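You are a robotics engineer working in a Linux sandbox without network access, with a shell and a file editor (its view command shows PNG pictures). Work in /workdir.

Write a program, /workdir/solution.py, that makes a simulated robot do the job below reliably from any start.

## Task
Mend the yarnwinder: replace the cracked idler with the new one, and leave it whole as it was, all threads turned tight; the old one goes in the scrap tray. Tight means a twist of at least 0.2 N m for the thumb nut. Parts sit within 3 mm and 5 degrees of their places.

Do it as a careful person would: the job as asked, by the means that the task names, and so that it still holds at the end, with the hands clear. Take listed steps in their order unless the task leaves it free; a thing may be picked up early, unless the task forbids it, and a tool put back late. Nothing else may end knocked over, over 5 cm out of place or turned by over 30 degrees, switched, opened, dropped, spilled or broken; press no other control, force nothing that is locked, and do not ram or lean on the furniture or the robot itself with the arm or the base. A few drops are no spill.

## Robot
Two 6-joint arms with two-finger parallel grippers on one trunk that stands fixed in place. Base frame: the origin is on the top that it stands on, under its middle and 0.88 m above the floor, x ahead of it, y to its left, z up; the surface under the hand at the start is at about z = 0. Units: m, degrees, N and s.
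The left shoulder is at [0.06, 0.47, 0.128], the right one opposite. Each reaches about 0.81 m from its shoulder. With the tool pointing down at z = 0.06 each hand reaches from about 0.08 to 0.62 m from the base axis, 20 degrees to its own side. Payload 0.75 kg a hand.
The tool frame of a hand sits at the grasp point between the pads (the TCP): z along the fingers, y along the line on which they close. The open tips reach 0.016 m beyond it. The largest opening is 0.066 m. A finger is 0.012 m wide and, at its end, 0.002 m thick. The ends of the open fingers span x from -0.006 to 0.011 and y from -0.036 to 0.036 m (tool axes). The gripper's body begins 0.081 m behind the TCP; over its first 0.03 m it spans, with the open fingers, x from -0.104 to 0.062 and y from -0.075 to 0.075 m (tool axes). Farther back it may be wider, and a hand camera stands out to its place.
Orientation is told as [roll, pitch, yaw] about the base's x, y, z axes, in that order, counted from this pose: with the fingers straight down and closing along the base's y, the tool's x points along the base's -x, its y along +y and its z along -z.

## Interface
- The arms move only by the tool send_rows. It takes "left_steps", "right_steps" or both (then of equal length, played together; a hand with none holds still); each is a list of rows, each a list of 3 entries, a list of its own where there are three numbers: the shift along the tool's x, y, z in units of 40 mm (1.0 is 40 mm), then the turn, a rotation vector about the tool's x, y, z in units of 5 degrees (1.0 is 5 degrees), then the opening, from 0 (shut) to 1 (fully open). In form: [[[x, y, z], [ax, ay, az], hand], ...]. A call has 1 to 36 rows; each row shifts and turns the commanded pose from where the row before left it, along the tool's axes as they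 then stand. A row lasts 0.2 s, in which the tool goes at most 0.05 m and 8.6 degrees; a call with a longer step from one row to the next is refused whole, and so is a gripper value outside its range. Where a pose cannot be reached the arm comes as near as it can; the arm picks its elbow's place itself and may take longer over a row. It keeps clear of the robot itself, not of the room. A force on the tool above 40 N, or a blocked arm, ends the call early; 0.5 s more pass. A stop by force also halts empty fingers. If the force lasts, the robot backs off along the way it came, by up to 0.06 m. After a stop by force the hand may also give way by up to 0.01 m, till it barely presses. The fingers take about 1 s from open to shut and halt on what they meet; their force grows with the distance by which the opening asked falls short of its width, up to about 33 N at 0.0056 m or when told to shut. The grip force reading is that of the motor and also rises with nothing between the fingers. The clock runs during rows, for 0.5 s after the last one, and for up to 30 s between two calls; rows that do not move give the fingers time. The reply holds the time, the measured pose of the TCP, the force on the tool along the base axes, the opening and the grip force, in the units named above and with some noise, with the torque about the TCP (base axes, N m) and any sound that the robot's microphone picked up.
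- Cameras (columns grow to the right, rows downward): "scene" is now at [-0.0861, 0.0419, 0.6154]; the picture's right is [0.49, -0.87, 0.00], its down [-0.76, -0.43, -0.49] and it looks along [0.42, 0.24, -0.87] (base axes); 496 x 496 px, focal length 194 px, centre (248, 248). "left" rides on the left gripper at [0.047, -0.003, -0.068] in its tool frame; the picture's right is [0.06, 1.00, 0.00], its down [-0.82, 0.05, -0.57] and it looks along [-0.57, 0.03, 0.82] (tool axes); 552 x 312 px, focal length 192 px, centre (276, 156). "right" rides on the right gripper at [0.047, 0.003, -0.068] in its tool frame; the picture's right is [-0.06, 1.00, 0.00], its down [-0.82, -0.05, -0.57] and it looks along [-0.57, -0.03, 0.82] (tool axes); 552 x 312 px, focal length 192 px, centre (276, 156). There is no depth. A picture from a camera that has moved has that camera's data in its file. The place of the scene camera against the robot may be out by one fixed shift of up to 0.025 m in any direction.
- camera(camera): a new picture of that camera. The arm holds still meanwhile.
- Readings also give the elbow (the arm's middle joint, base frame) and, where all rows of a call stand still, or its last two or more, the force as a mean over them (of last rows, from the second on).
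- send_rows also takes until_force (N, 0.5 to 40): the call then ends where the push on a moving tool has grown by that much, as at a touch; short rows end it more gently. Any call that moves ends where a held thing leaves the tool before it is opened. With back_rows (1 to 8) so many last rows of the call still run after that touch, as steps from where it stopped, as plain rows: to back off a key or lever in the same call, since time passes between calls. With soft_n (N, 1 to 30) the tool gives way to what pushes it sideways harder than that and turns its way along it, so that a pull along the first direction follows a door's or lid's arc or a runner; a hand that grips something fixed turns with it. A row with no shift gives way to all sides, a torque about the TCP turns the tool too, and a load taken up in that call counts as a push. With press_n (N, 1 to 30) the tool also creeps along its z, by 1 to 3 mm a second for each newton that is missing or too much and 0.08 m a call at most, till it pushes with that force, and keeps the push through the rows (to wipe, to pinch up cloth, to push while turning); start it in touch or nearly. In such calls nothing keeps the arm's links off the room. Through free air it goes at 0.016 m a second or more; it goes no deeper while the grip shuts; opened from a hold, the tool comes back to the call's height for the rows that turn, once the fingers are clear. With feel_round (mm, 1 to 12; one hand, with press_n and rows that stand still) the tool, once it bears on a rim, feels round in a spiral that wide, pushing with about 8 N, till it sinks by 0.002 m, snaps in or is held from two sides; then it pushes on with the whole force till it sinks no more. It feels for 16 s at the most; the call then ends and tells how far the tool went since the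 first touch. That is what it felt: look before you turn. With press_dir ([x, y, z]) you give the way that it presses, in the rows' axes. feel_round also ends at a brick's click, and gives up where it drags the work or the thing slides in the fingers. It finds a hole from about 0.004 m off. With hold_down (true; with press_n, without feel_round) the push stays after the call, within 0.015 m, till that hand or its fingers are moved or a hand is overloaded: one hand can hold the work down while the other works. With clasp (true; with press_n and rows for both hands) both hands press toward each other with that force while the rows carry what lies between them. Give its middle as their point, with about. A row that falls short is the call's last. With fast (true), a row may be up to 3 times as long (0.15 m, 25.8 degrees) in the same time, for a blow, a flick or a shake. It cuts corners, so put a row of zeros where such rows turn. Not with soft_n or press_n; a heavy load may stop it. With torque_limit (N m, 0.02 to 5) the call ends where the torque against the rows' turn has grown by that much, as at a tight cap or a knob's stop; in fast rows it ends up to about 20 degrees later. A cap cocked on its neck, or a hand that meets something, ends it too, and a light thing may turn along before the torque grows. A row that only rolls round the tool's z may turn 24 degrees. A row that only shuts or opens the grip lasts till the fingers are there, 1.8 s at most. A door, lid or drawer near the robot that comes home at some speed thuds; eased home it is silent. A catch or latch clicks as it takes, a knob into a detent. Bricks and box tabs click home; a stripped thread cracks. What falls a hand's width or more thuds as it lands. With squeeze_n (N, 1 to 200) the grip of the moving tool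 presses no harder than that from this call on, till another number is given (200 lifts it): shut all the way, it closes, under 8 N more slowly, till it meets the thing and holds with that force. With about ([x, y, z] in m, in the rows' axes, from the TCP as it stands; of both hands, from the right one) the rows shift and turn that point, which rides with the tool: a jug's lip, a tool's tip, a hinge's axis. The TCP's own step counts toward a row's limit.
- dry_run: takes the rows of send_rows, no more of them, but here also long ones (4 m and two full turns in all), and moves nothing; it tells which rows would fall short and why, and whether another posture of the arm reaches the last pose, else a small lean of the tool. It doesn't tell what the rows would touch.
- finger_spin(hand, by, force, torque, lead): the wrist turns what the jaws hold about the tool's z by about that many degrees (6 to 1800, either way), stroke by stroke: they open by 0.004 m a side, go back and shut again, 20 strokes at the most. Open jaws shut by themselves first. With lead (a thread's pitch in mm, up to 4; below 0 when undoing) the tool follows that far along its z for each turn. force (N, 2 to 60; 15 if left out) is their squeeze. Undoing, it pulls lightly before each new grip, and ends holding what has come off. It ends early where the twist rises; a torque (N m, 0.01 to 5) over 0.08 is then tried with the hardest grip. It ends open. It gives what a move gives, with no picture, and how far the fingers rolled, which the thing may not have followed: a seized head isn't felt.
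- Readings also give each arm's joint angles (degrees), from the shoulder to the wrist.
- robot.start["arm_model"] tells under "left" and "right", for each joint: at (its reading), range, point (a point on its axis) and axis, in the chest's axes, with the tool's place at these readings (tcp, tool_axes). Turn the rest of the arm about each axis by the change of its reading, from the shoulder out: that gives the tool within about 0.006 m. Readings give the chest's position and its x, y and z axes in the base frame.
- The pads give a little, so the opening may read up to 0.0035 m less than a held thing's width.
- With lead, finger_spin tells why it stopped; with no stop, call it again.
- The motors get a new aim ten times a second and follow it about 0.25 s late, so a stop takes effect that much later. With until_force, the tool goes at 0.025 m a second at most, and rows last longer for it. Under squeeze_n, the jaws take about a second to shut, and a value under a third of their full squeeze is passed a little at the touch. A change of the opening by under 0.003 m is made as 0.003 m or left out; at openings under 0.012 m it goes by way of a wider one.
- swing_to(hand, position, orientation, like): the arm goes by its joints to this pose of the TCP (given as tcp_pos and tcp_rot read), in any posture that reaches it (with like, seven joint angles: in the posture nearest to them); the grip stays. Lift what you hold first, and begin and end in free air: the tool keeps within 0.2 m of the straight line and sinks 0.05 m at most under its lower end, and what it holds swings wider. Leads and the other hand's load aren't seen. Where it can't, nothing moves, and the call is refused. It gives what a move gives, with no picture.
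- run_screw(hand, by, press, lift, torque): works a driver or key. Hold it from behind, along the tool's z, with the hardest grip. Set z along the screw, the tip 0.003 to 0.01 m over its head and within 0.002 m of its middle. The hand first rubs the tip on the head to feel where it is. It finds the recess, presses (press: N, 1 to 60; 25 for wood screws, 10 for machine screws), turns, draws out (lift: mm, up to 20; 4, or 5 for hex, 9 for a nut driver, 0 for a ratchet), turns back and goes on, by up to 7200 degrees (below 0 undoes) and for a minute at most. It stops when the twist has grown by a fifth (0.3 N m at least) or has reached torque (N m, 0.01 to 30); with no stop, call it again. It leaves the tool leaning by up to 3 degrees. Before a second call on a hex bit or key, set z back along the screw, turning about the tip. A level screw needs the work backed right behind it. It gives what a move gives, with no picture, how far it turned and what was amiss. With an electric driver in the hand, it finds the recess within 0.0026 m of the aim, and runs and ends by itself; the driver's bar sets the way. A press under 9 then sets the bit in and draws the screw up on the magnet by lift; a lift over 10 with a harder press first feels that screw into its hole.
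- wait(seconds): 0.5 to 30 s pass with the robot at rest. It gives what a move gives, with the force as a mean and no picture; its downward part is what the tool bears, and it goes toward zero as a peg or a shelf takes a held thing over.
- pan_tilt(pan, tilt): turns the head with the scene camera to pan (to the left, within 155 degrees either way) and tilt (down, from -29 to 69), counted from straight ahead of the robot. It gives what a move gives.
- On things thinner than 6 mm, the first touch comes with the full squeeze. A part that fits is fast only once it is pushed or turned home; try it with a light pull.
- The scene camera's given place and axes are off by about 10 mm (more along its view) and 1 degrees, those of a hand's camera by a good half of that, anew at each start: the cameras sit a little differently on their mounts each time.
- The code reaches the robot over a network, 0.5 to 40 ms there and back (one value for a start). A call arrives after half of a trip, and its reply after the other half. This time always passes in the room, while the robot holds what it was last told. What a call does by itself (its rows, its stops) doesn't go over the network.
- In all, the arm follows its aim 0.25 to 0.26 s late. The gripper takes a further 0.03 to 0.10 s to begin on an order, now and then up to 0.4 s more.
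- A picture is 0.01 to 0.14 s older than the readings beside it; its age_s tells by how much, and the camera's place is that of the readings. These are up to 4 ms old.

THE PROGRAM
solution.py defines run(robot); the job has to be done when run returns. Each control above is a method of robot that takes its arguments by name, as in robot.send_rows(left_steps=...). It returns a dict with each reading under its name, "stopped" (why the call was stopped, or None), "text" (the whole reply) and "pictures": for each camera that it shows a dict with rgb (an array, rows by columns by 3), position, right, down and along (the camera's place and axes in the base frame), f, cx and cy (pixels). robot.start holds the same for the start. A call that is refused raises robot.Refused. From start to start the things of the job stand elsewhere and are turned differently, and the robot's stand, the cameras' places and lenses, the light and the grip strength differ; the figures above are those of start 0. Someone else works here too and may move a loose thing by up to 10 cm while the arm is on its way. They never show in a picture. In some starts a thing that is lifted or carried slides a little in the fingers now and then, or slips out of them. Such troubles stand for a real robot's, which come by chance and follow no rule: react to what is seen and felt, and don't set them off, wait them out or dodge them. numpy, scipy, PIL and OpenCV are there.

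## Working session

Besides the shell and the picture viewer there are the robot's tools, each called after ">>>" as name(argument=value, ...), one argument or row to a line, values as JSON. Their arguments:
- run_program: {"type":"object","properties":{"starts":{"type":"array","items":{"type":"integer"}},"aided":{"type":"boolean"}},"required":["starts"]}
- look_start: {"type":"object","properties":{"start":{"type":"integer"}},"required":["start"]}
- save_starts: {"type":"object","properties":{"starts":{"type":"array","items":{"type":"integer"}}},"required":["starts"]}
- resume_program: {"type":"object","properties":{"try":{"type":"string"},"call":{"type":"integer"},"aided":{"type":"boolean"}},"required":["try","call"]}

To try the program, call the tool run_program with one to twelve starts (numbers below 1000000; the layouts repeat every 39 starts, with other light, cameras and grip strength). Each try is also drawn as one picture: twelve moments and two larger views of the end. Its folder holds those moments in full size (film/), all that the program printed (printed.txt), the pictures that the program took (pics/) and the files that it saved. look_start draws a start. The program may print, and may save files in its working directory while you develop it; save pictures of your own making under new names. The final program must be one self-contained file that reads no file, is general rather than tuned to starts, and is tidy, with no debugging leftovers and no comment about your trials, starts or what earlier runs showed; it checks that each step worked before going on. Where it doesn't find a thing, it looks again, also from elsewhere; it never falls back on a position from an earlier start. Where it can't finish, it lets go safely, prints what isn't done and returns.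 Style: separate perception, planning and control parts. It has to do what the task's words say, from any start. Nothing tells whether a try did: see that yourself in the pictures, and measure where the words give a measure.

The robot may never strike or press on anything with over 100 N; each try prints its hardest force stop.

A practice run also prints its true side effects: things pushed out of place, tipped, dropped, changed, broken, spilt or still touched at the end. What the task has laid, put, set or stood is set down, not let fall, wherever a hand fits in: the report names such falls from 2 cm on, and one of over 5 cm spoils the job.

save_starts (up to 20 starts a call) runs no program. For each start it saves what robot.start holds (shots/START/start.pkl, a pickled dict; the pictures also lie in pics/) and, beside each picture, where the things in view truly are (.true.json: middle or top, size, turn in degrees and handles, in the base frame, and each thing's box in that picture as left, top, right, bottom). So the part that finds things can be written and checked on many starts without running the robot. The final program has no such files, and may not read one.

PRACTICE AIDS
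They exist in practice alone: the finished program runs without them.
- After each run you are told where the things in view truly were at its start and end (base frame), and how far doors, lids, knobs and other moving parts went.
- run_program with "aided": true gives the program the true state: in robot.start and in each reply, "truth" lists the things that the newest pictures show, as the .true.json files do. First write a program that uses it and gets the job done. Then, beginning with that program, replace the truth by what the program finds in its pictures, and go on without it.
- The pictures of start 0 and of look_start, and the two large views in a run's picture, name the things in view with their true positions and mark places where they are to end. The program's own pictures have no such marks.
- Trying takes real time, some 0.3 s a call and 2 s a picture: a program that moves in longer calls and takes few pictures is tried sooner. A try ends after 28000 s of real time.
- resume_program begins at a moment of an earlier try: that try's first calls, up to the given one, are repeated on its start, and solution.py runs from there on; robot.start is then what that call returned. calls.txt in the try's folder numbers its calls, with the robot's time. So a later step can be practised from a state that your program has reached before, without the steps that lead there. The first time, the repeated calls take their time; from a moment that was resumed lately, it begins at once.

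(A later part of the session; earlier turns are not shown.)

```bash
cd /workdir && wc -l src/*.py && cat src/h_job.py
```

```text
  146 src/a_geometry.py
  178 src/b_models.py
  130 src/c_pictures.py
  233 src/d_world.py
  185 src/e_lookout.py
  185 src/f_planner.py
  115 src/g_arm.py
  436 src/h_job.py
 1608 total
# ======================================================================================================
# Control: the job
# ======================================================================================================

class Hands:
    """Finding, taking and placing things."""

    def __init__(self, robot):
        start = robot.start
        chain = Chain(start["arm_model"]["left"], start["chest position"])
        mount = inverse(pose_read(start, "left")) @ camera_pose(start["pictures"]["left"])
        self.robot, self.world = robot, World(chain, mount, camera_pose(start["pictures"]["scene"]))
        self.arm, self.lookout = Arm(robot, self.world), Lookout(robot, self.world)
        self.planner, self.astray = Planner(self.world, self.lookout.table), None

    def travel(self, goal):
        for leg in self.planner.route(goal):
            self.arm.follow(leg)

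    def rise(self, by):
        self.arm.move(flat(z=by) @ self.arm.pose, 8, free=False)

    def locate(self, thing, view):
        """Finds a thing from this view, or else from higher up and from elsewhere."""
        for number, view in enumerate([view] + self.planner.lookouts(thing)):
            self.travel(self.planner.view(view))
            if self.lookout.find(thing, anywhere=number > 0):
                return
        raise Failed(f"the {thing.name} was not found")

    def look(self, thing, slack=0.5):
        if not self.lookout.confirm(self.lookout.picture(), thing, slack):
            raise Upset(f"the {thing.name} is not where it was")

    def look_past(self, thing):
        """Looks at a thing under the held works, which the wrist turns aside for that."""
        centre = self.arm.aim
        for start, end in ((0, 35), (35, -35), (-35, 0)):
            self.arm.roll(centre, np.linspace(start, end, abs(end - start) // 5 + 1))
            if end:
                self.look(thing, 1)

    def grasp(self, thing, lift=0):
        return above(thing.pose, thing.grip.z + lift, thing.grip.x + thing.lean / 4, lean=thing.lean)

    def face(self, thing):
        """Chooses how the hand is to take a loose round thing, and turns the thing's frame that way."""
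        thing.lean = 0
        if thing.period == 1 and thing.parent is None:
            yaw, thing.lean, _ = self.planner.approach(thing)
            thing.local = thing.local @ flat(yaw=yaw - yaw_of(thing.local))

    def reach(self, thing):
        """Brings the open fingers round a thing."""
        arm, whole = self.arm, self.world.base if thing.rides_on(self.world.base) else thing
        self.face(thing)
        self.locate(whole, self.grasp(thing, 100))
        self.face(thing)
        arm.grip(thing.grip.opening)
        self.travel(self.grasp(thing, 25))
        self.look(whole, 2)
        arm.settle(self.grasp(thing, 22), 1.2)
        arm.move(self.grasp(thing), 6)
        self.centre(thing, whole)

    def centre(self, thing, whole):
        self.look(whole)
        self.arm.settle(self.grasp(thing))
        self.arm.relax()

    def lift(self, thing):
        """Shuts the fingers on a thing and lifts it a little."""
        arm, world = self.arm, self.world
        arm.grip(0)
        if abs(arm.width - thing.grip.width) > 5:
            arm.grip(thing.grip.opening)
            self.lose(thing)
            raise Upset(f"the fingers missed the {thing.name}")
        parent, local, start = thing.parent, thing.local, arm.pose
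        world.attach(thing, world.hand, spread(1.5, 0.7, 1, thing.period > 1))
        arm.load = thing.grip.weight
        arm.move(flat(z=11) @ start, 3, free=False)
        if thing is world.cover:
            for part in (world.crank, world.cone):
                world.loosen(part, spread(0.5, 1.5, 2))
        picture = self.lookout.picture()
        slid = inverse(thing.local)[2, 3] - thing.grip.z
        if slid > 6 or parent is world.base and not self.lookout.winder_stayed(picture):
            arm.move(flat(z=max(slid, 0)) @ start, 3, free=False)
            self.release(parent, local, spread(0.3 if parent else 5, 1), thing.grip.opening)
            raise Upset(f"the {thing.name} did not come away")

    def holding(self, place):
        """The tool pose that puts the held thing there."""
        return place @ inverse(self.world.held.local)

    def release(self, parent, local, deviations, opening=1):
        thing, self.arm.load = self.world.held, 0
        self.arm.relax()
        self.world.put(thing, parent, local, deviations)
        self.arm.grip(opening)

    def lower(self, place):
        """Lowers the held thing onto a place till it is borne. Gives its height over the place."""
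        for depth in (3, 7, 11):
            self.arm.move(self.holding(place @ flat(z=-depth)), 2, free=False)
            height = self.world.held.pose[2, 3] - place[2, 3]
            if height > 2 - depth:
                break
        return height

    def set_down(self, place, parent=None, opening=1):
        """Stands the held thing on the place, which is given on the parent, and lets go."""
        thing, surface = self.world.held, place if parent is None else parent.pose @ place
        self.arm.move(self.holding(surface @ flat(z=5)), 5)
        height = self.lower(surface)
        if height > 7:
            self.lookout.table.block(surface, 40, surface[2, 3] + height)
            raise Upset(f"something is under the {thing.name}")
        self.release(parent, place, spread(5, 0.1, 0.05), opening)
        self.rise(25)
        self.look(parent or thing, 2)
        if share([thing]) < 0.4:
            self.lose(thing)
            raise Upset(f"the {thing.name} is not where it was put")

    def lay_aside(self):
        spot = self.planner.free_spot()
        self.travel(self.holding(spot @ flat(z=20)))
        self.lookout.picture()
        self.set_down(spot)

    def lose(self, thing):
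        """Notes that a thing has got away, most likely straight down."""
        self.astray, self.arm.load = thing, 0
        deviations = Lookout.LEANING if thing is self.world.cover else Lookout.STANDING
        self.world.put(thing, None, levelled(thing.pose), deviations)

    def recover(self):
        """After an upset: draws the hand back, and seeks a thing that has got away."""
        arm = self.arm
        if arm.stopped:
            self.planner.knocks.append(arm.pose)
        if arm.bereft:
            self.lose(self.world.held)
        if not self.world.held and arm.opening == 0:
            arm.grip(1 if self.astray else np.clip((arm.width + 10) / FULL_OPENING, 0.6, 1))
        self.rise(np.clip(180 - arm.pose[2, 3], 1, 30))
        if self.astray:
            self.locate(self.astray, above(place_under(arm.pose), 160, -45))
            self.astray = None


class Job(Hands):
    """The steps of the repair. Each goes on from the state that it finds, so that it can be begun anew."""

    ATTEMPTS = 6
    STROKE = 20             # degrees each way; the fingers must miss the cone
    FIRM, TIGHT = 0.35, 0.45        # N m as read, of which the wrist's own friction is up to 0.15

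    def survey(self):
        world, arm = self.world, self.arm
        if not world.base.known:
            self.lookout.begin()
        if np.linalg.norm(pose_read(self.robot.start, "right")[:2, 3] - world.base.pose[:2, 3]) < 400:
            self.robot.swing_to(hand="right", position=[0.3, -0.42, 0.33], orientation=[0, 0, 0])
        view = self.planner.view(above(world.base.pose, 265, -60))
        arm.swing(view)
        self.locate(world.hand, view)
        self.locate(world.base, view)
        for x, z, yaw in ((-40, 220, 40), (-40, 220, -40), (-110, 170, 0)):
            arm.move(self.planner.view(above(world.base.pose, z, x, yaw=yaw)), 25)
            self.look(world.base)
        self.crank_yaw = yaw_of(world.crank.seen_from(world.base))
        for thing, turn in ((world.tray, -25), (world.new, 25)):
            xy = thing.pose[:2, 3]
            self.locate(thing, above(flat(*xy, 0, self.planner.bearing(xy) + turn), 180, -30))
        self.lookout.map_from_head()

    def take(self, thing):
        if self.world.held is not thing:
            self.reach(thing)
            if thing is self.world.nut and thing.parent is self.world.base:
                self.undo_nut()
            self.lift(thing)
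        if thing.lean:
            self.lay_aside()
            self.take(thing)

    # ---- the nut

    @property
    def nut_gap(self):
        return self.world.nut.local[2, 3] - COVER_TOP

    def roll_nut(self, centre, angles, openings=None):
        """Turns the wrist, which ends with the nut in the fingers. Gives the twist."""
        self.arm.roll(centre, angles, openings)
        if abs(self.arm.width - self.world.nut.grip.width) > 3:
            raise Upset("the fingers are not on the nut")
        return self.arm.twist

    def free_nut(self, centre):
        self.arm.send([self.arm.aim] * 4 + [centre], [self.world.nut.grip.opening] * 5)

    def measure_nut(self):
        self.world.loosen(self.world.nut, spread(z=1.5))
        self.centre(self.world.nut, self.world.base)

    def strokes(self, sense, count):
        """Turns the nut, in with sense 1 and out with -1, and measures it again. Tells whether it got firm."""
        centre, angles = self.arm.aim, sense * self.STROKE * np.array([1, 0, -1, -1, 0, 1, 1, 1])
        openings = [self.world.nut.grip.opening] * 3 + [0] * 5
        firm = any(self.roll_nut(centre, angles, openings) > self.FIRM and sense > 0 for _ in range(count))
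        self.free_nut(centre)
        self.measure_nut()
        return firm

    def undo_nut(self):
        for _ in range(12):
            last = self.nut_gap > THREAD_TOP - COVER_TOP - 0.8
            self.strokes(-1, 20 if last else 10)
            if last:
                return
        raise Failed("the nut does not come off")

    def tighten_nut(self):
        """Turns the nut in till it is tight, or till it is firm and the fingers slide on it again and again."""
        twists = []
        while max(twists, default=0) < self.TIGHT and sum(twist > self.FIRM for twist in twists) < 3:
            if len(twists) > 30:
                raise Upset("the nut does not get tight")
            twists.append(self.wring())
            if twists[-1] > self.FIRM:
                self.measure_nut()
        if self.nut_gap > 2.5:
            raise Upset("the nut binds before it is down")
        print(f"The nut is tight at a reading of {max(twists):.2f} N m.")

    def wring(self):
        """One stroke in small steps, till the nut is tight or the fingers slide. Gives the greatest twist."""
        centre, angle, twist, most = self.arm.aim, -self.STROKE, 0, 0
        self.roll_nut(centre, [angle] * 5, [self.world.nut.grip.opening] + [0] * 4)
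        while angle < self.STROKE and most < self.TIGHT and (most <= self.FIRM or twist > most - 0.07):
            angle = min(self.STROKE, angle + (10 if most < 0.25 else 3))
            twist = self.roll_nut(centre, [angle] * 3)
            most = max(most, twist)
        self.arm.roll(centre, [angle - 1.5])
        self.free_nut(centre)
        return most

    # ---- fitting parts

    def insert(self, seat, top, catches):
        """Puts the held thing on the stud, down to the seat.

        At the height top over the seat it meets the stud, and at each of the catches it may stick.
        """
        arm, world, thing, trim = self.arm, self.world, self.world.held, np.zeros(2)

        def over(lift, x=0, y=0, yaw=0):
            return self.holding(world.base.pose @ flat(*(trim + (x, y)), seat + lift, yaw))

        def off():
            return thing.seen_from(world.base)[:3, 3] - (0, 0, seat)

        def come_to(catch):
            """Down in short steps, each of which makes up for how far the one before went aside."""
            for lift in np.arange(catch + 1, off()[2] - 1.2, 2.5)[::-1]:
                arm.move(over(lift), free=lift > top)
                trim[:] = np.clip(trim - 0.8 * off()[:2], -2.5, 2.5)

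        def passes(catch):
            come_to(catch)
            phases = np.arange(12) * np.pi / 6
            circle = np.c_[np.cos(phases), np.sin(phases), world.laden * 2 * np.sin(2 * phases)]
            wiggles = [[over(catch - 6, *way) for way in size * circle] + [over(catch - 6)] for size in (0.8, 1.5, 2.2)]
            for way in [line_between(arm.pose, over(catch - 6), 2)] + wiggles:
                arm.follow(way, free=False)
                if off()[2] < max(catch - 3.6, 1.7):
                    return True
            return False

        self.locate(world.base, over(max(55, top + 40)))
        for _ in range(4):
            self.travel(over(top + 30))
            if not world.laden:
                self.look(world.base)
            arm.move(over(top + 8), 6)
            (self.look_past if world.laden else self.look)(world.base)
            arm.settle(over(top + 3), 0.45)
            if all(passes(catch) for catch in catches):
                break
            trim[:] = 0
        else:
            raise Upset(f"the {thing.name} does not go on")
        arm.move(over(-2), 3, free=False)
        self.release(world.base, flat(z=seat), spread(0.3, 3, 0.3, 0.3 * (thing.period > 1)), thing.grip.opening)
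        self.look(world.base)
        if share([thing]) < 0.5:
            self.lose(thing)
        if self.astray or abs(thing.local[2, 3] - seat) > 1.5:
            raise Upset(f"the {thing.name} is not home")

    # ---- the steps

    def make_new_idler_handy(self):
        """Moves the new idler if it lies too near the pedestal or the place where the works are to stand."""
        if self.world.held is None and self.planner.leeway(self.planner.stance()) < 15:
            self.reach(self.world.new)
            self.lift(self.world.new)
        if self.world.held:
            self.lay_aside()

    def remove_nut(self):
        self.take(self.world.nut)
        self.lay_aside()

    def park_works(self):
        arm, world = self.arm, self.world
        self.take(world.cover)
        self.locate(world.tray, self.holding(world.tray.pose @ self.planner.stance() @ flat(15, 0, 45)))
        stance = self.planner.stance()

        def over(lift, x=0):
            return self.holding(world.tray.pose @ stance @ flat(x, 0, lift))

        self.locate(world.tray, over(40, 15))
        self.travel(over(38))
        arm.settle(over(30), 1)
        if abs(self.lower(world.tray.pose @ stance)) > 4.5:
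            raise Upset("the works do not come to stand on the tray")
        self.release(None, world.tray.pose @ stance, spread(3, 2, 2, 2))
        for part in (world.crank, world.cone):
            world.loosen(part, spread(1, 1.5, 4))
        self.rise(25)
        self.look(world.cover)

    def remove_old_idler(self):
        self.take(self.world.old)
        self.lay_aside()

    def fit_new_idler(self):
        self.take(self.world.new)
        self.insert(IDLER_SEAT, STUD_TOP - IDLER_SEAT, (STUD_TOP - IDLER_SEAT, STUD_SHOULDER - IDLER_SEAT))

    def refit_works(self):
        self.take(self.world.cover)
        self.insert(0, STUD_TOP - COVER_FOOT, (BASE_TOP - SHAFT_FOOT, STUD_SHOULDER - COVER_FOOT))

    def set_crank(self):
        arm, world, crank = self.arm, self.world, self.world.crank
        for _ in range(5):
            self.locate(world.base, above(world.base.pose, 170, -110))
            self.lookout.find_crank()
            off = wrapped(yaw_of(crank.seen_from(world.base)) - self.crank_yaw)
            if abs(off) < 2:
                return
            self.reach(crank)
            centre = arm.aim
            arm.grip(0)
            arm.roll(centre, np.linspace(0, off, int(abs(off) / 4) + 2))
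            arm.grip(crank.grip.opening)
            crank.local = crank.local @ flat(yaw=-off)
        raise Upset("the crank does not stay as it was")

    def refit_nut(self):
        nut = self.world.nut
        if nut.parent is self.world.base:
            self.reach(nut)
        else:
            self.take(nut)
            self.insert(THREAD_TOP, STUD_TOP - THREAD_TOP, (STUD_TOP - THREAD_TOP,))
            self.centre(nut, self.world.base)
        for _ in range(12):
            if self.nut_gap < 2 or self.strokes(1, int(np.clip((self.nut_gap - 1.6) * 7, 1, 10))):
                return self.tighten_nut()
        raise Upset("the nut does not take the thread")

    def scrap_old_idler(self):
        world = self.world
        if (np.abs(world.old.seen_from(world.tray)[:3, 3]) < (22, 9, TRAY_FLOOR + 3)).all():
            return
        self.take(world.old)
        places = [flat(z=TRAY_FLOOR, yaw=yaw) for yaw in (90, -90)]
        place = min(places, key=lambda place: abs(self.planner.turn(world.tray.pose @ place)))
        self.locate(world.tray, self.holding(world.tray.pose @ place @ flat(z=70)))
        self.travel(self.holding(world.tray.pose @ place @ flat(z=36)))
        self.look(world.tray, 2)
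        self.set_down(place, world.tray, 0.9)

    def persist(self, step):
        for attempt in range(self.ATTEMPTS):
            try:
                if attempt:
                    self.recover()
                return step()
            except Upset as trouble:
                print(f"Beginning anew, because {trouble}.")
        raise Failed("it went wrong again and again")

    def let_go(self):
        """Sets down what the hand holds, in its proper way if that works, and draws the hand clear."""
        for way in (self.park_works if self.world.laden else self.lay_aside, self.lower_here):
            if self.world.held and not self.arm.bereft:
                with contextlib.suppress(Failed, self.robot.Refused):
                    way()
        with contextlib.suppress(Failed, self.robot.Refused):
            self.rise(max(220 - self.arm.pose[2, 3], 1))

    def lower_here(self):
        arm = self.arm
        while arm.pose[2, 3] > 15:
            goal = flat(z=-8) @ arm.pose
            arm.move(goal, 4, free=False)
            if arm.miss(goal)[2] < -5:
                break
        self.release(None, self.world.held.pose, Lookout.STANDING)

    def steps(self):
        return [self.survey, self.make_new_idler_handy, self.remove_nut, self.park_works, self.remove_old_idler,
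                self.fit_new_idler, self.refit_works, self.set_crank, self.refit_nut, self.scrap_old_idler,
                self.set_crank]


def run(robot):
    job = Job(robot)
    steps = job.steps()
    try:
        while steps:
            job.persist(steps[0])
            steps.pop(0)
        print("The yarnwinder is mended.")
    except (Failed, robot.Refused) as trouble:
        print(f"Stopped, because {trouble}. Not done:", ", ".join(step.__name__.replace("_", " ") for step in steps))
    job.let_go()
```

```bash
cd /workdir && cat src/e_lookout.py && cat t33.py
```

```text
def plan_view(solids, origin, size, sign):
    """A raster of the solids' tops (sign 1) or undersides (sign -1); infinite where there is none."""
    image = np.full(size[::-1], -np.inf, np.float32)
    for corners in sorted(solids, key=lambda corners: (sign * corners[:, 2]).max()):
        outline = cv2.convexHull(((corners[:, :2] - origin) / Table.STEP).round().astype(np.int32))
        cv2.fillConvexPoly(image, outline, float((sign * corners[:, 2]).max()))
    return sign * image


class Table:
    """A map of how high unknown things on the table can be, from the space that the pictures show to be empty."""

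    STEP, ORIGIN, SIZE = 5, np.array([-100, -300]), np.array([160, 210])
    LEVELS = (240, 200, 160, 130, 100, 80, 60, 45, 30, 15, 0)
    MAST_RADIUS = 28        # the robot's own, at the origin

    def __init__(self):
        self.cells = self.ORIGIN + self.STEP * grid(*map(np.arange, self.SIZE))
        self.heights = np.full(len(self.cells), float(self.LEVELS[0]))

    def note(self, picture, world):
        depths = world.depths(picture)[0]
        clear = np.where(bare(picture.shades), np.inf, np.where(np.isinf(depths), 0, depths + 25))
        clear[np.isnan(picture.shades[..., 0])] = 0
        for z in self.LEVELS:
            points = carried(inverse(picture.camera.pose), np.c_[self.cells, np.full(len(self.cells), z)])
            pixels = picture.pixels(points)
            seen = np.flatnonzero(picture.shows(pixels) & (points[:, 2] > 20))
            columns, rows = pixels[seen].round().astype(int).T
            empty = seen[points[seen, 2] < clear[rows, columns]]
            self.heights[empty] = np.minimum(self.heights[empty], z)
        self.heights[np.isfinite(self.known(world)).ravel()] = 0

    def known(self, world, without=None):
        """The tops of the known things that are not in the hand."""
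        solids = [carried(thing.pose, solid.corners) for thing in world.things if thing.known
                  and not thing.rides_on(world.hand) and not thing.rides_on(without) for solid in thing.solids]
        return plan_view(solids, self.ORIGIN, self.SIZE, 1)

    def height(self, world, place, without):
        """The top of the known things at a place."""
        return self.known(world, without).ravel()[self.around(place, self.STEP)].max(initial=0)

    def around(self, place, radius):
        return np.linalg.norm(self.cells - place[:2, 3], axis=1) < radius

    def block(self, place, radius, height):
        """Notes that something unseen stands at a place."""
        near = self.around(place, radius)
        self.heights[near] = np.maximum(self.heights[near], height)

    def image(self, world, without=None):
        heights = np.where(np.linalg.norm(self.cells, axis=1) < self.MAST_RADIUS, self.LEVELS[0], self.heights)
        heights = heights.reshape(self.SIZE[::-1]).astype(np.float32)
        return np.maximum(cv2.morphologyEx(heights, cv2.MORPH_OPEN, np.ones((3, 3))), self.known(world, without))


class Lookout:
    """Takes the pictures and keeps the world true to them."""

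    TILES = grid(np.arange(120, 481, 120), np.arange(-60, 541, 120))
    STANDING, LEANING = spread(8, 0.1, 0.05, 5), spread(8, 8, 15, 5)        # of a thing just found

    def __init__(self, robot, world):
        self.robot, self.world, self.table = robot, world, Table()

    def begin(self):
        """Makes a first guess at each thing by the scene camera."""
        world = self.world
        world.put(world.cover, world.base, flat(), spread(0.3, 0.1, 0.1, 0.3))
        world.put(world.crank, world.cover, flat(DRIVE_X), spread(0.4, 0.2, 0.5, 10))
        world.put(world.cone, world.cover, flat(SPINDLE_X), spread(0.4, 0.2, 0.5))
        world.put(world.nut, world.base, flat(z=COVER_TOP), spread(0.1, 0.2))
        world.put(world.old, world.base, flat(z=IDLER_SEAT), spread(0.1))
        picture = Picture(self.robot.start["pictures"]["scene"], world.head)
        for thing in (world.base, world.tray, world.new):
            world.put(thing, None, flat(), self.STANDING)
            thing.local = world.search(picture, thing, self.TILES, np.arange(0, thing.period, 15))[0]

    def map_from_head(self):
        """Adds the scene camera's first picture to the map, once the winder's true place tells that camera's error."""
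        world = self.world
        picture = Picture(self.robot.start["pictures"]["scene"], world.head)
        true = world.base.pose
        seen = world.search(picture, world.base, true[None, :2, 3], yaw_of(true) + np.array([-4, 4]))[0]
        world.head.local = flat(*(true - seen)[:2, 3]) @ world.head.local
        saved = world.save()
        world.fit(picture, world.parts(world.base) + [world.tray, world.new], (4, 3, 2, 2))
        self.table.note(picture, world)
        world.restore(saved)

    def picture(self):
        """A new picture from the hand, in which a held thing is measured at once."""
        world = self.world
        picture = Picture(self.robot.camera(camera="left")["pictures"]["left"], world.camera)
        if world.held:
            self.measure_load(picture)
        picture.shades[world.depths(picture)[1]] = np.nan
        return picture

    def measure_load(self, picture):
        """Measures the held thing where it was in the fingers, or where it has slid to if that fits clearly better."""
        world, held, to_beat, best = self.world, self.world.held, 0.6, self.world.save()
        for slack, reaches in ((0.4, (6, 4, 3, 2, 2)), (6, (30, 22, 16, 12, 8, 5, 3, 2, 2))):
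            before = world.save()
            world.loosen(held, spread(slack, slack, slack, slack * (held.period > 1)))
            world.fit(picture, world.parts(held), reaches)
            if share([held]) > to_beat:
                to_beat, best = share([held]) + 0.1, world.save()
            world.restore(before)
        world.restore(best)

    def confirm(self, picture, thing, slack, least=0.55):
        """Corrects the estimate of a thing, if the picture shows it about where it is thought to be."""
        world, saved = self.world, self.world.save()
        world.loosen(thing, spread(slack, yaw=slack / 2 * (thing.period > 1)))
        world.fit(picture, world.parts(thing) + [world.hand] * (world.held is None))
        if share(world.parts(thing)) > least and world.agreement(picture, thing) > 0.33:
            self.table.note(picture, world)
            return True
        world.restore(saved)
        return False

    def winder_stayed(self, picture):
        """Whether the winder has stayed put, as far as the lifted thing leaves enough of it in view."""
        base = self.world.base
        return self.confirm(picture, base, 0.5) or share(self.world.parts(base)) > 0.55 or base.edges_sought < 40

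    def find_fingers(self, picture):
        """Measures the hand camera's place by the fingers, trying from ever farther off its given place."""
        world = self.world
        for offset in sorted(itertools.product((0, -7, 7), (0, -7, 7), (0, -12, 12)), key=np.linalg.norm):
            world.put(world.camera, world.hand, world.camera_mount @ flat(*offset), spread(4.5, 7, 0.5, 0.5))
            world.fit(picture, [world.hand], (25, 16, 12, 8, 5, 3, 2, 2))
            if share([world.hand]) > 0.68:
                return True
        return False

    def find_crank(self):
        """Measures how the crank is turned."""
        world, picture, scores = self.world, self.picture(), {}
        for yaw in range(-180, 180, 10):
            world.crank.local = flat(DRIVE_X, yaw=yaw)
            scores[yaw] = world.agreement(picture, world.crank)
        world.put(world.crank, world.cover, flat(DRIVE_X, yaw=max(scores, key=scores.get)), spread(0.4, 0.5, 0.5, 8))
        if not self.confirm(picture, world.base, 0.5) or share([world.crank]) < 0.5:
            raise Upset("the crank is not seen")

    def find(self, thing, anywhere):
        """Looks for a thing where it was, and then at each other likely place."""
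        world, picture = self.world, self.picture()
        if thing is world.hand:
            return self.find_fingers(picture)
        if self.confirm(picture, thing, 5):
            return True
        for guess in self.guesses(picture, thing, anywhere):
            saved = world.save()
            world.put(thing, *guess)
            if self.confirm(picture, thing, 0, 0.76 if thing.name in SEATS else 0.55):
                return True
            world.restore(saved)
        return False

    def guesses(self, picture, thing, anywhere):
        """Where a thing may have got to: nearby, on the stud, on or against other things, or, if so told, anywhere."""
        world, yaws = self.world, np.arange(0, thing.period, 15)
        near = thing.pose[:2, 3] + grid((-55, 55), (-55, 55))
        if len(yaws) > 1:
            near_yaws = yaw_of(thing.pose) + np.array([-15, 0, 15])
            yield None, world.search(picture, thing, near, near_yaws)[0], self.STANDING
        poses = world.search(picture, thing, np.vstack([near] + [self.TILES] * anywhere), yaws)[:2]
        yield from ((None, pose, self.STANDING) for pose in poses)
        if thing.name in SEATS:
            taken = [SEATS.get(other.name) for other in world.things if other.parent is world.base]
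            if SEATS[thing.name] not in taken:
                yield world.base, flat(z=SEATS[thing.name]), spread(0.3, 3, 0.3)
            for floor, z, xs in ((world.cover, COVER_TOP, (-50, 40)), (world.base, BASE_TOP, (-50, 70)),
                                 (world.tray, TRAY_FLOOR, (0,))):
                centres = carried(floor.pose, [(x, 0, z) for x in xs])
                poses += world.search(picture, thing, centres[:, :2], yaws, centres[0, 2])[:1]
                if self.table.height(world, poses[-1], thing) > centres[0, 2] - 3:
                    yield None, poses[-1], self.STANDING
            yield from ((None, pose, self.LEANING) for pose in poses)


import sys,re,glob,types,itertools;sys.path.insert(0,'dev')
from drive import *
S=module()
for run in sys.argv[1:]:
  for d in sorted(glob.glob(f'runs/{run}*')):
    if not glob.glob(d+'/log.pkl'): continue
    L=pickle.load(open(d+'/log.pkl','rb'));ck=sorted(glob.glob(d+'/ck_remove_nut_*.pkl'));w=pickle.load(open(ck[0],'rb'))['world'];ref=w.camera.local
    sights={};wd=66
    for n,a,r in L:
        if 'left_width' in r: wd=1000*r['left_width']
        if n=='camera': sights.setdefault('open' if wd>60 else 'narrow' if 34<wd<38 else 'x',(S.Picture(r['pictures']['left'],w.camera),wd))
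    line=d[5:]
    for order in (('open','narrow'),('narrow','open')):
        res=[]
        for offset in sorted(itertools.product((0, -7, 7), (0, -7, 7), (0, -12, 12)), key=np.linalg.norm):
            w.put(w.camera,w.hand,w.camera_mount@S.flat(*offset),S.spread(4.5,7,.5,.5));sh=[]
            for key,reaches in zip(order,((25,16,12,8,5,3,2,2),(3,2,2))):
                p,wd=sights[key];w.arm_moved(w.joints,wd);w.fit(p,[w.hand],reaches);sh.append(S.share([w.hand]))
            res.append((min(sh),np.linalg.norm(S.step_between(ref,w.camera.local)[:3]),*sh))
        res=np.array(res);ok=res[:,0]>.68;good=res[:,1]<1.5
        line+=f" | {order[0]}: first {np.argmax(ok) if ok.any() else None} err {res[np.argmax(ok),1]:.1f} n_ok {ok.sum()} best {res[:,0].max():.2f} err {res[res[:,0].argmax(),1]:.1f} worst-far {res[np.abs(res[:,1]-res[res[:,0].argmax(),1])>1.5,0].max(initial=0):.2f}"
    print(line,flush=True)
```

```bash
cd /workdir && cat src/a_geometry.py src/d_world.py src/g_arm.py
```

```text
"""Mends the yarnwinder with the left arm.

The thumb nut comes off, the wheel cover is lifted together with the wheels, crank and cone (the
"works") and stood on the scrap tray, the idlers are swapped, and all goes back in reverse order.

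Lengths are in mm and poses are 4 x 4 matrices. The winder's frame has its origin on the table under
the idler's stud, with x toward the cone.
"""
import contextlib
import itertools
from collections import namedtuple

import cv2
import numpy as np
from scipy.spatial import ConvexHull
from scipy.spatial.transform import Rotation


class Failed(Exception):
    """A step could not be done."""


class Upset(Failed):
    """Something is not as expected, and the step has to begin anew."""


# ======================================================================================================
# Geometry
# ======================================================================================================

FINGERS_DOWN = np.diag([-1.0, 1.0, -1.0, 1.0])


def frame(rot=np.eye(3), pos=(0, 0, 0)):
    pose = np.eye(4)
    pose[:3, :3], pose[:3, 3] = rot, pos
    return pose


def flat(x=0, y=0, z=0, yaw=0):
    cos, sin = np.cos(np.radians(yaw)), np.sin(np.radians(yaw))
    return frame([[cos, -sin, 0], [sin, cos, 0], [0, 0, 1]], (x, y, z))


def leant(angle):
    """A pose with its z leaning toward x."""
    return frame(Rotation.from_euler("y", angle, degrees=True).as_matrix())


def yaw_of(pose):
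    return np.degrees(np.arctan2(pose[1, 0], pose[0, 0]))


def lean_of(tool):
    """How far the hand leans the way its camera looks."""
    return np.degrees(np.arcsin(np.clip(tool[2, 0], -1, 1)))


def levelled(pose):
    """The pose on the table right under this one."""
    return flat(pose[0, 3], pose[1, 3], 0, yaw_of(pose))


def above(place, z, x=0, y=0, yaw=0, lean=0):
    """Tool pose with the fingers down over a place; the camera looks along the place's x."""
    return place @ flat(x, y, z, yaw) @ leant(lean) @ FINGERS_DOWN


def place_under(tool):
    return levelled(tool @ FINGERS_DOWN)


def wrapped(angle):
    return (angle + 180) % 360 - 180


def inverse(pose):
    return frame(pose[:3, :3].T, -pose[:3, :3].T @ pose[:3, 3])


def carried(pose, points):
    return np.asarray(points) @ pose[:3, :3].T + pose[:3, 3]


def turn_of(rot):
    return Rotation.from_matrix(rot).as_rotvec()


def nudged(pose, step):
    """The pose after a shift and a turn (rotation vector) in its own axes."""
    return pose @ frame(Rotation.from_rotvec(step[3:]).as_matrix(), step[:3])


def step_between(start, end):
    change = inverse(start) @ end
    return np.r_[change[:3, 3], turn_of(change[:3, :3])]


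def line_between(start, end, shift, turn=5.0):
    """Poses on the straight way to end, at most shift mm and turn degrees apart."""
    step = step_between(start, end)
    count = int(np.ceil(max(1, np.linalg.norm(step[:3]) / shift, np.degrees(np.linalg.norm(step[3:])) / turn)))
    return [nudged(start, step * k / count) for k in range(1, count + 1)]


def grid(xs, ys):
    return np.stack(np.meshgrid(xs, ys), -1).reshape(-1, 2)


class Chain:
    """Kinematics of one arm."""

    JOINTS = [0, 1, 3, 4, 5, 6]

    def __init__(self, model, chest):
        self.rest = np.radians(model["at"])[self.JOINTS]
        self.points = 1000 * (np.array(model["point"])[self.JOINTS] + chest)
        self.axes = np.array(model["axis"], float)[self.JOINTS]
        self.axes /= np.linalg.norm(self.axes, axis=1, keepdims=True)
        self.tool = frame(Rotation.from_matrix(np.transpose(model["tool_axes"])).as_matrix(),
                          1000 * (np.array(model["tcp"]) + chest))

    def forward(self, joints):
        """The tool's pose, and each joint's twist (velocity at the origin, axis) as a column."""
        link, twists = np.eye(4), []
        turns = Rotation.from_rotvec(self.axes * (joints - self.rest)[:, None]).as_matrix()
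        for point, axis, turn in zip(self.points, self.axes, turns):
            twists.append((carried(link, point), link[:3, :3] @ axis))
            link = link @ frame(turn, point - turn @ point)
        points, axes = np.transpose(twists, (1, 0, 2))
        return link @ self.tool, np.c_[np.cross(points, axes), axes].T

    def pose(self, joints):
        return self.forward(joints)[0]

    def solve(self, goal, joints):
        for _ in range(30):
            pose, twists = self.forward(joints)
            turn = turn_of(goal[:3, :3] @ pose[:3, :3].T)
            step = np.linalg.solve(twists, np.r_[goal[:3, 3] - pose[:3, 3] - np.cross(turn, pose[:3, 3]), turn])
            joints = joints + step / max(1, 3 * np.abs(step).max())
            if np.abs(step).max() < 1e-5:
                return joints
        raise Upset("a pose is out of the arm's reach")


# ======================================================================================================
# Perception: where everything is
# ======================================================================================================

def spread(xy=0.0, z=0.0, tilt=0.0, yaw=0.0):
    """Standard deviations of a pose, from mm and degrees."""
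    return np.array([xy, xy, z, *np.radians([tilt, tilt, yaw])])


class Thing:
    """A rigid part with its pose on a parent, or on the table where it has none."""

    def __init__(self, name, slot):
        self.name, self.slot, self.solids = name, slot, SHAPES.get(name, [])
        self.period, self.grip = PERIODS.get(name, 360), GRIPS.get(name)
        self.parent = self.local = None
        self.lean = 0                                   # of the hand, to take it
        self.edges_found = self.edges_sought = 0        # in the latest fit

    @property
    def known(self):
        return self.local is not None and (self.parent is None or self.parent.known)

    @property
    def pose(self):
        return self.local if self.parent is None else self.parent.pose @ self.local

    def seen_from(self, other):
        return inverse(other.pose) @ self.pose

    def rides_on(self, other):
        return self is other or self.parent is not None and self.parent.rides_on(other)


def share(things):
    """What share of the things' edges the latest fit found."""
    return sum(thing.edges_found for thing in things) / max(12, sum(thing.edges_sought for thing in things))


class World:
    """A Kalman filter over the poses of the things and cameras and the errors of the arm's joints."""

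    def __init__(self, chain, camera_mount, head_pose):
        names = ["hand", "camera", "head", *SHAPES]
        self.things = [Thing(name, slice(6 * k, 6 * k + 6)) for k, name in enumerate(names, 1)]
        (self.hand, self.camera, self.head, self.base, self.cover, self.crank, self.cone, self.nut,
         self.old, self.new, self.tray) = self.things
        self.chain, self.camera_mount, self.joints, self.width = chain, camera_mount, None, None
        self.bias, self.sag = np.zeros(6), np.zeros(6)      # joint errors; sag adds to them under the works
        self.covariance = np.zeros((6 * len(names) + 6,) * 2)
        self.loosen(self.hand, np.radians([1.5, 1.5, 1.5, 3, 3, 3]))
        self.covariance[:6, :6] = np.diag(np.radians([0.05, 0.4, 0.4, 0.2, 0.4, 0.1]) ** 2)
        self.put(self.camera, self.hand, camera_mount, spread())
        self.put(self.head, None, head_pose, spread(14, 14, 1, 1))

    @property
    def held(self):
        return next((thing for thing in self.things if thing.parent is self.hand and thing is not self.camera), None)

    @property
    def laden(self):
        return self.held is self.cover

    @property
    def joint_error(self):
        return self.bias + self.laden * self.sag

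    def arm_moved(self, joints, width):
        if self.joints is not None:
            moved = np.abs(joints - self.joints)
            self.loosen(self.hand, np.radians(0.15) * np.sqrt(moved + 0.5 * moved[1:5].max()))
        if width != self.width:
            self.hand.solids = finger_shape(width)
        for idler in (self.old, self.new):
            factor = min(1, (width + 1) / 54) if idler is self.held else 1
            idler.solids = [Squashed(solid, factor) for solid in SHAPES[idler.name]]
        self.joints, self.width = joints, width
        self.hand.local = self.chain.pose(joints + self.joint_error)

    def put(self, thing, parent, local, deviations):
        """Starts the estimate of a thing afresh."""
        thing.parent, thing.local = parent, local
        self.covariance[thing.slot] = self.covariance[:, thing.slot] = 0
        self.loosen(thing, deviations)

    def attach(self, thing, parent, deviations):
        self.put(thing, parent, thing.seen_from(parent), deviations)

    def loosen(self, thing, deviations):
        self.covariance[thing.slot, thing.slot] += np.diag(np.square(deviations))

    def parts(self, thing):
        return [other for other in self.things if other.rides_on(thing)]

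    def save(self):
        places = [(thing.parent, thing.local) for thing in self.things]
        return places, self.bias.copy(), self.sag.copy(), self.covariance.copy()

    def restore(self, saved):
        places, self.bias, self.sag, self.covariance = saved
        for thing, place in zip(self.things, places):
            thing.parent, thing.local = place

    @contextlib.contextmanager
    def supposing(self, thing, parent, local):
        saved = self.save()
        self.put(thing, parent, local, spread())
        yield
        self.restore(saved)

    def twists(self, thing):
        """How the thing moves with each of the filter's numbers."""
        twists = np.zeros((6, len(self.covariance)))
        while thing not in (None, self.hand):
            rot, pos = thing.pose[:3, :3], thing.pose[:3, 3]
            twists[:, thing.slot] = np.block([[rot, np.cross(pos, rot.T).T], [np.zeros((3, 3)), rot]])
            thing = thing.parent
        if thing is self.hand:
            twists[:, thing.slot] = self.chain.forward(self.joints + self.joint_error)[1]
            twists[:, :6] = self.laden * twists[:, thing.slot]
        return twists

    def shift(self, step):
        self.sag += step[:6]
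        self.bias += step[self.hand.slot]
        self.hand.local = self.chain.pose(self.joints + self.joint_error)
        for thing in self.things[1:]:
            if thing.known:
                thing.local = nudged(thing.local, step[thing.slot])

    def scene(self, camera):
        """The known things, and their (pose, solids) in the camera's frame."""
        things = [thing for thing in self.things if thing.known and thing.solids]
        return things, [(thing.seen_from(camera), thing.solids) for thing in things]

    def depths(self, picture):
        """For each pixel the depth of the nearest known thing, and whether that is the hand or its load."""
        things, bodies = self.scene(picture.camera)
        columns, rows = [np.arange(1, end, 3) for end in picture.size]
        depth, _, index = cast(bodies, picture.rays(grid(columns, rows)))
        own = np.array([thing.rides_on(self.hand) for thing in things] + [False])[index]
        depth, own = [cv2.resize(part.reshape(len(rows), -1).astype(np.float32), tuple(picture.size.tolist()),
                                 interpolation=cv2.INTER_NEAREST) for part in (depth, own)]
        return cv2.erode(depth, np.ones((7, 7))), cv2.dilate(own, np.ones((7, 7))) > 0

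    def fit(self, picture, sought, reaches=(12, 8, 5, 3, 2, 2)):
        """Corrects the estimates by the edges of the sought things."""
        gain = prior = self.covariance
        total = np.zeros(len(prior))
        for thing in sought:
            thing.edges_found = thing.edges_sought = 0
        for most in reaches:
            things, bodies = self.scene(picture.camera)
            index, points, normals, paints, rough = visible_edges(picture, bodies, [things.index(t) for t in sought])
            if not len(index):
                break
            eye = picture.camera.pose
            slope = np.c_[normals, -(normals * points[:, :2]).sum(1) / points[:, 2]] * picture.focal / points[:, 2:]
            slope = slope @ eye[:3, :3].T
            wrenches, jacobian = np.c_[slope, np.cross(carried(eye, points), slope)], np.zeros((len(index), len(prior)))
            for thing in sought:
                own = index == things.index(thing)
                jacobian[own] = wrenches[own] @ (self.twists(thing) - self.twists(picture.camera))
            reach = rough + np.minimum(most, 2 + 3 * np.sqrt(np.maximum((jacobian @ prior * jacobian).sum(1), 0)))
            offsets, sureness = picture.find_edges(picture.pixels(points), normals, paints, reach)
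            step = np.zeros(len(prior))
            for turn in range(4):
                scale = np.hypot(max(0.6, most / (3 + turn)), 2 * rough)
                weights = sureness / (1 + rough ** 2) / (1 + ((offsets - jacobian @ step) / scale) ** 2) ** 2
                information = jacobian.T @ (jacobian * weights[:, None])
                gain = np.linalg.solve(np.eye(len(prior)) + prior @ information, prior)
                step = gain @ (jacobian.T @ (weights * offsets) + information @ total) - total
            self.shift(step)
            total += step
            found = (sureness > 0.2) & (np.abs(offsets - jacobian @ step) < 0.8 + rough)
            for thing in sought:
                own = index == things.index(thing)
                thing.edges_found, thing.edges_sought = found[own].sum(), own.sum()
        self.covariance = (gain + gain.T) / 2

    def appearance(self, picture, thing, pose=None):
        """Points of the thing, its riders and the table around it, as the camera should see them, with their paints.

        Given a pose, the thing is taken to stand there, and nothing else to hide it.
        """
        eye = picture.camera.pose
        things, bodies = self.scene(picture.camera)
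        if pose is not None:
            things = [other for other in things if other.rides_on(thing)]
            bodies = [(inverse(eye) @ pose @ other.seen_from(thing), other.solids) for other in things]
        own = np.array([other.rides_on(thing) for other in things] + [False])
        corners = picture.pixels(np.vstack([carried(place, solid.corners) for (place, solids), mine in zip(bodies, own)
                                            for solid in solids if mine]))
        margin = picture.size / 2 * (pose is not None)
        low, high = np.clip([corners.min(0), corners.max(0)], -margin, picture.size + margin)
        step = max(np.sqrt(np.prod(high - low)) / 26, 0.5)
        columns, rows = [np.arange(start - 3 * step, end + 3 * step, step) for start, end in zip(low, high)]
        rays = picture.rays(grid(columns, rows))
        depth, paints, index = cast(bodies, rays)
        rays = rays @ eye[:3, :3].T
        around = cv2.dilate(own[index].reshape(len(rows), -1).astype(np.uint8), np.ones((5, 5))).ravel() > 0
        around &= (index < 0) & (rays[:, 2] < 0) & (pose is None or pose[2, 3] == 0)
        keep = (own[index] | around) & (paints != PAINT["any"])
        depth = np.where(index < 0, -eye[2, 3] / np.minimum(rays[:, 2], -1e-6), depth)
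        return eye[:3, 3] + (rays * depth[:, None])[keep], paints[keep]

    def agreement(self, picture, thing):
        """How well the colours agree, from 0 to 1, with the thing's being where it is thought to be."""
        points, paints = self.appearance(picture, thing)
        inside = picture.shows(picture.pixels(carried(inverse(picture.camera.pose), points)))
        return picture.match(points[None, inside], paints[inside])[0] if inside.sum() > 20 else 0.0

    def scan(self, picture, thing, centre, reach, step, yaws):
        """The best (score, pose) for the thing within reach of centre, at any of these yaws."""
        shifts = grid(*[np.arange(-reach, reach + 1e-6, step)] * 2)
        shifts, best = np.c_[shifts, np.zeros(len(shifts))], (0.0, flat(*centre))
        for yaw in yaws:
            points, paints = self.appearance(picture, thing, flat(*centre, yaw=yaw))
            if len(points) > 20:
                scores = picture.match(points + shifts[:, None], paints)
                if scores.max() > best[0]:
                    best = scores.max(), flat(*(centre + shifts[scores.argmax()]), yaw=yaw)
        return best

    def search(self, picture, thing, centres, yaws, z=0):
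        """The likeliest poses for a thing that stands at height z, within 60 mm of any of the centres."""
        rough = [self.scan(picture, thing, (x, y, z), 60, 4 if len(yaws) == 1 else 7.5, yaws) for x, y in centres]
        rough.sort(key=lambda found: -found[0])
        turns = [0] if len(yaws) == 1 else np.arange(-9, 10, 3)
        fine = [self.scan(picture, thing, pose[:3, 3], 9, 1.5, yaw_of(pose) + np.array(turns)) for _, pose in rough[:4]]
        return [pose for _, pose in sorted(fine, key=lambda found: -found[0])]


# ======================================================================================================
# Control: the arm
# ======================================================================================================

def pose_read(reply, side):
    rot = Rotation.from_euler("xyz", reply[side + "_tcp_rot"], degrees=True).as_matrix()
    return frame(rot, 1000 * np.array(reply[side + "_tcp_pos"])) @ FINGERS_DOWN


def camera_pose(shot):
    rot = Rotation.from_matrix(np.transpose([shot["right"], shot["down"], shot["along"]])).as_matrix()
    return frame(rot, 1000 * np.array(shot["position"]))


class Arm:
    """The left arm. Its soft joints trail their aim, by friction either way, by the load and by a learnt droop."""

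    FRICTION = np.radians([0.13, 0.95, 0.55, 0.12, 0.25, 0.1])
    STIFFNESS = 137e3       # N mm / rad

    def __init__(self, robot, world):
        self.robot, self.world, self.chain = robot, world, world.chain
        self.droop, self.opening, self.load = np.zeros(6), 1.0, 0.0
        self.read(robot.start)
        self.aim = self.chain.pose(self.joints)

    @property
    def pose(self):
        return self.world.hand.pose

    @property
    def lag(self):
        return self.chain.solve(self.aim, self.joints) - self.joints

    @property
    def bereft(self):
        return self.world.held is not None and self.width < self.world.held.grip.width - 10

    def read(self, reply):
        self.joints = self.chain.solve(pose_read(reply, "left"), np.radians(reply["left_joint angles"])[Chain.JOINTS])
        self.width, self.twist = 1000 * reply["left_width"], reply["left_torque"][2]
        self.world.arm_moved(self.joints, self.width)
        self.stopped = reply["stopped"]
        trouble = self.stopped or "out of reach" in reply["text"] and "a pose was out of reach"
        if trouble:
            self.aim = self.chain.pose(self.joints + (0 if self.stopped else self.give(self.joints)))
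        if self.bereft:
            raise Upset(f"the {self.world.held.name} slipped out of the fingers")
        if trouble:
            raise Upset("the arm was stopped: " + trouble)

    def joints_for(self, goal, near):
        return self.chain.solve(goal, near + self.world.joint_error) - self.world.joint_error

    def give(self, joints):
        """How far the joints rest from their aim, friction aside."""
        tool, twists = self.chain.forward(joints)
        return self.droop + self.load / self.STIFFNESS * twists.T @ (0, 0, 1, tool[1, 3], -tool[0, 3], 0)

    def send(self, aims, openings=None):
        """Plays commanded poses, one a row."""
        rows = list(zip(aims, openings or [self.opening] * len(aims)))
        for first in range(0, len(rows), 36):
            steps = []
            for aim, self.opening in rows[first:first + 36]:
                step, self.aim = step_between(self.aim, aim), aim
                steps.append([(step[:3] / 40).tolist(), (np.degrees(step[3:]) / 5).tolist(), float(self.opening)])
            self.read(self.robot.send_rows(left_steps=steps))

    def swing(self, goal):
        joints = self.joints_for(goal, self.joints)
        self.aim = self.chain.pose(joints + self.give(joints))
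        self.read(self.robot.swing_to(
            hand="left", position=(self.aim[:3, 3] / 1000).tolist(), like=np.insert(np.degrees(joints), 2, 0).tolist(),
            orientation=Rotation.from_matrix((self.aim @ FINGERS_DOWN)[:3, :3]).as_euler("xyz", degrees=True).tolist()))

    def follow(self, poses, free=True):
        """Leads the tool through the poses, aiming each joint past its place by its friction."""
        joints, sense, run, aims = self.joints, np.zeros(6), np.zeros(6), []
        for pose in poses:
            change = self.joints_for(pose, joints) - joints
            turning = np.where(np.abs(change) > np.radians(0.05) / len(poses), np.sign(change), sense)
            joints, sense, run = joints + change, turning, np.where(turning == sense, run, 0) + np.abs(change)
            aim = self.chain.pose(joints + self.give(joints) + sense * self.FRICTION)
            aims += line_between(aims[-1] if aims else self.aim, aim, 45, 8)
        self.send(aims)
        if free:
            surplus = self.lag - self.give(self.joints) - sense * self.FRICTION
            self.droop += (run > np.radians(0.25)) * np.clip(surplus, -0.008, 0.008) * (0.1, 0.4, 0.3, 0.1, 0.1, 0.1)

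    def move(self, goal, pace=15, free=True):
        self.follow(line_between(self.pose, goal, pace), free)

    def miss(self, goal):
        return step_between(goal, self.pose)

    def settle(self, goal, within=0.7):
        for _ in range(5):
            miss = self.miss(goal)
            if np.linalg.norm(miss[:2]) < within and abs(miss[2]) < 1.5 and np.abs(miss[3:]).max() < np.radians(0.6):
                break
            self.move(goal)

    def relax(self):
        """Takes back the push on whatever the tool touches."""
        self.send(line_between(self.aim, self.chain.pose(self.joints + self.give(self.joints)), 45, 8))

    def grip(self, opening):
        self.send([self.aim] * 4, [opening] * 4)

    def roll(self, centre, angles, openings=None):
        """Turns the wrist alone, to each of the angles from the aim centre; positive is clockwise from above."""
        self.send([centre @ flat(yaw=angle) for angle in angles], openings)
```

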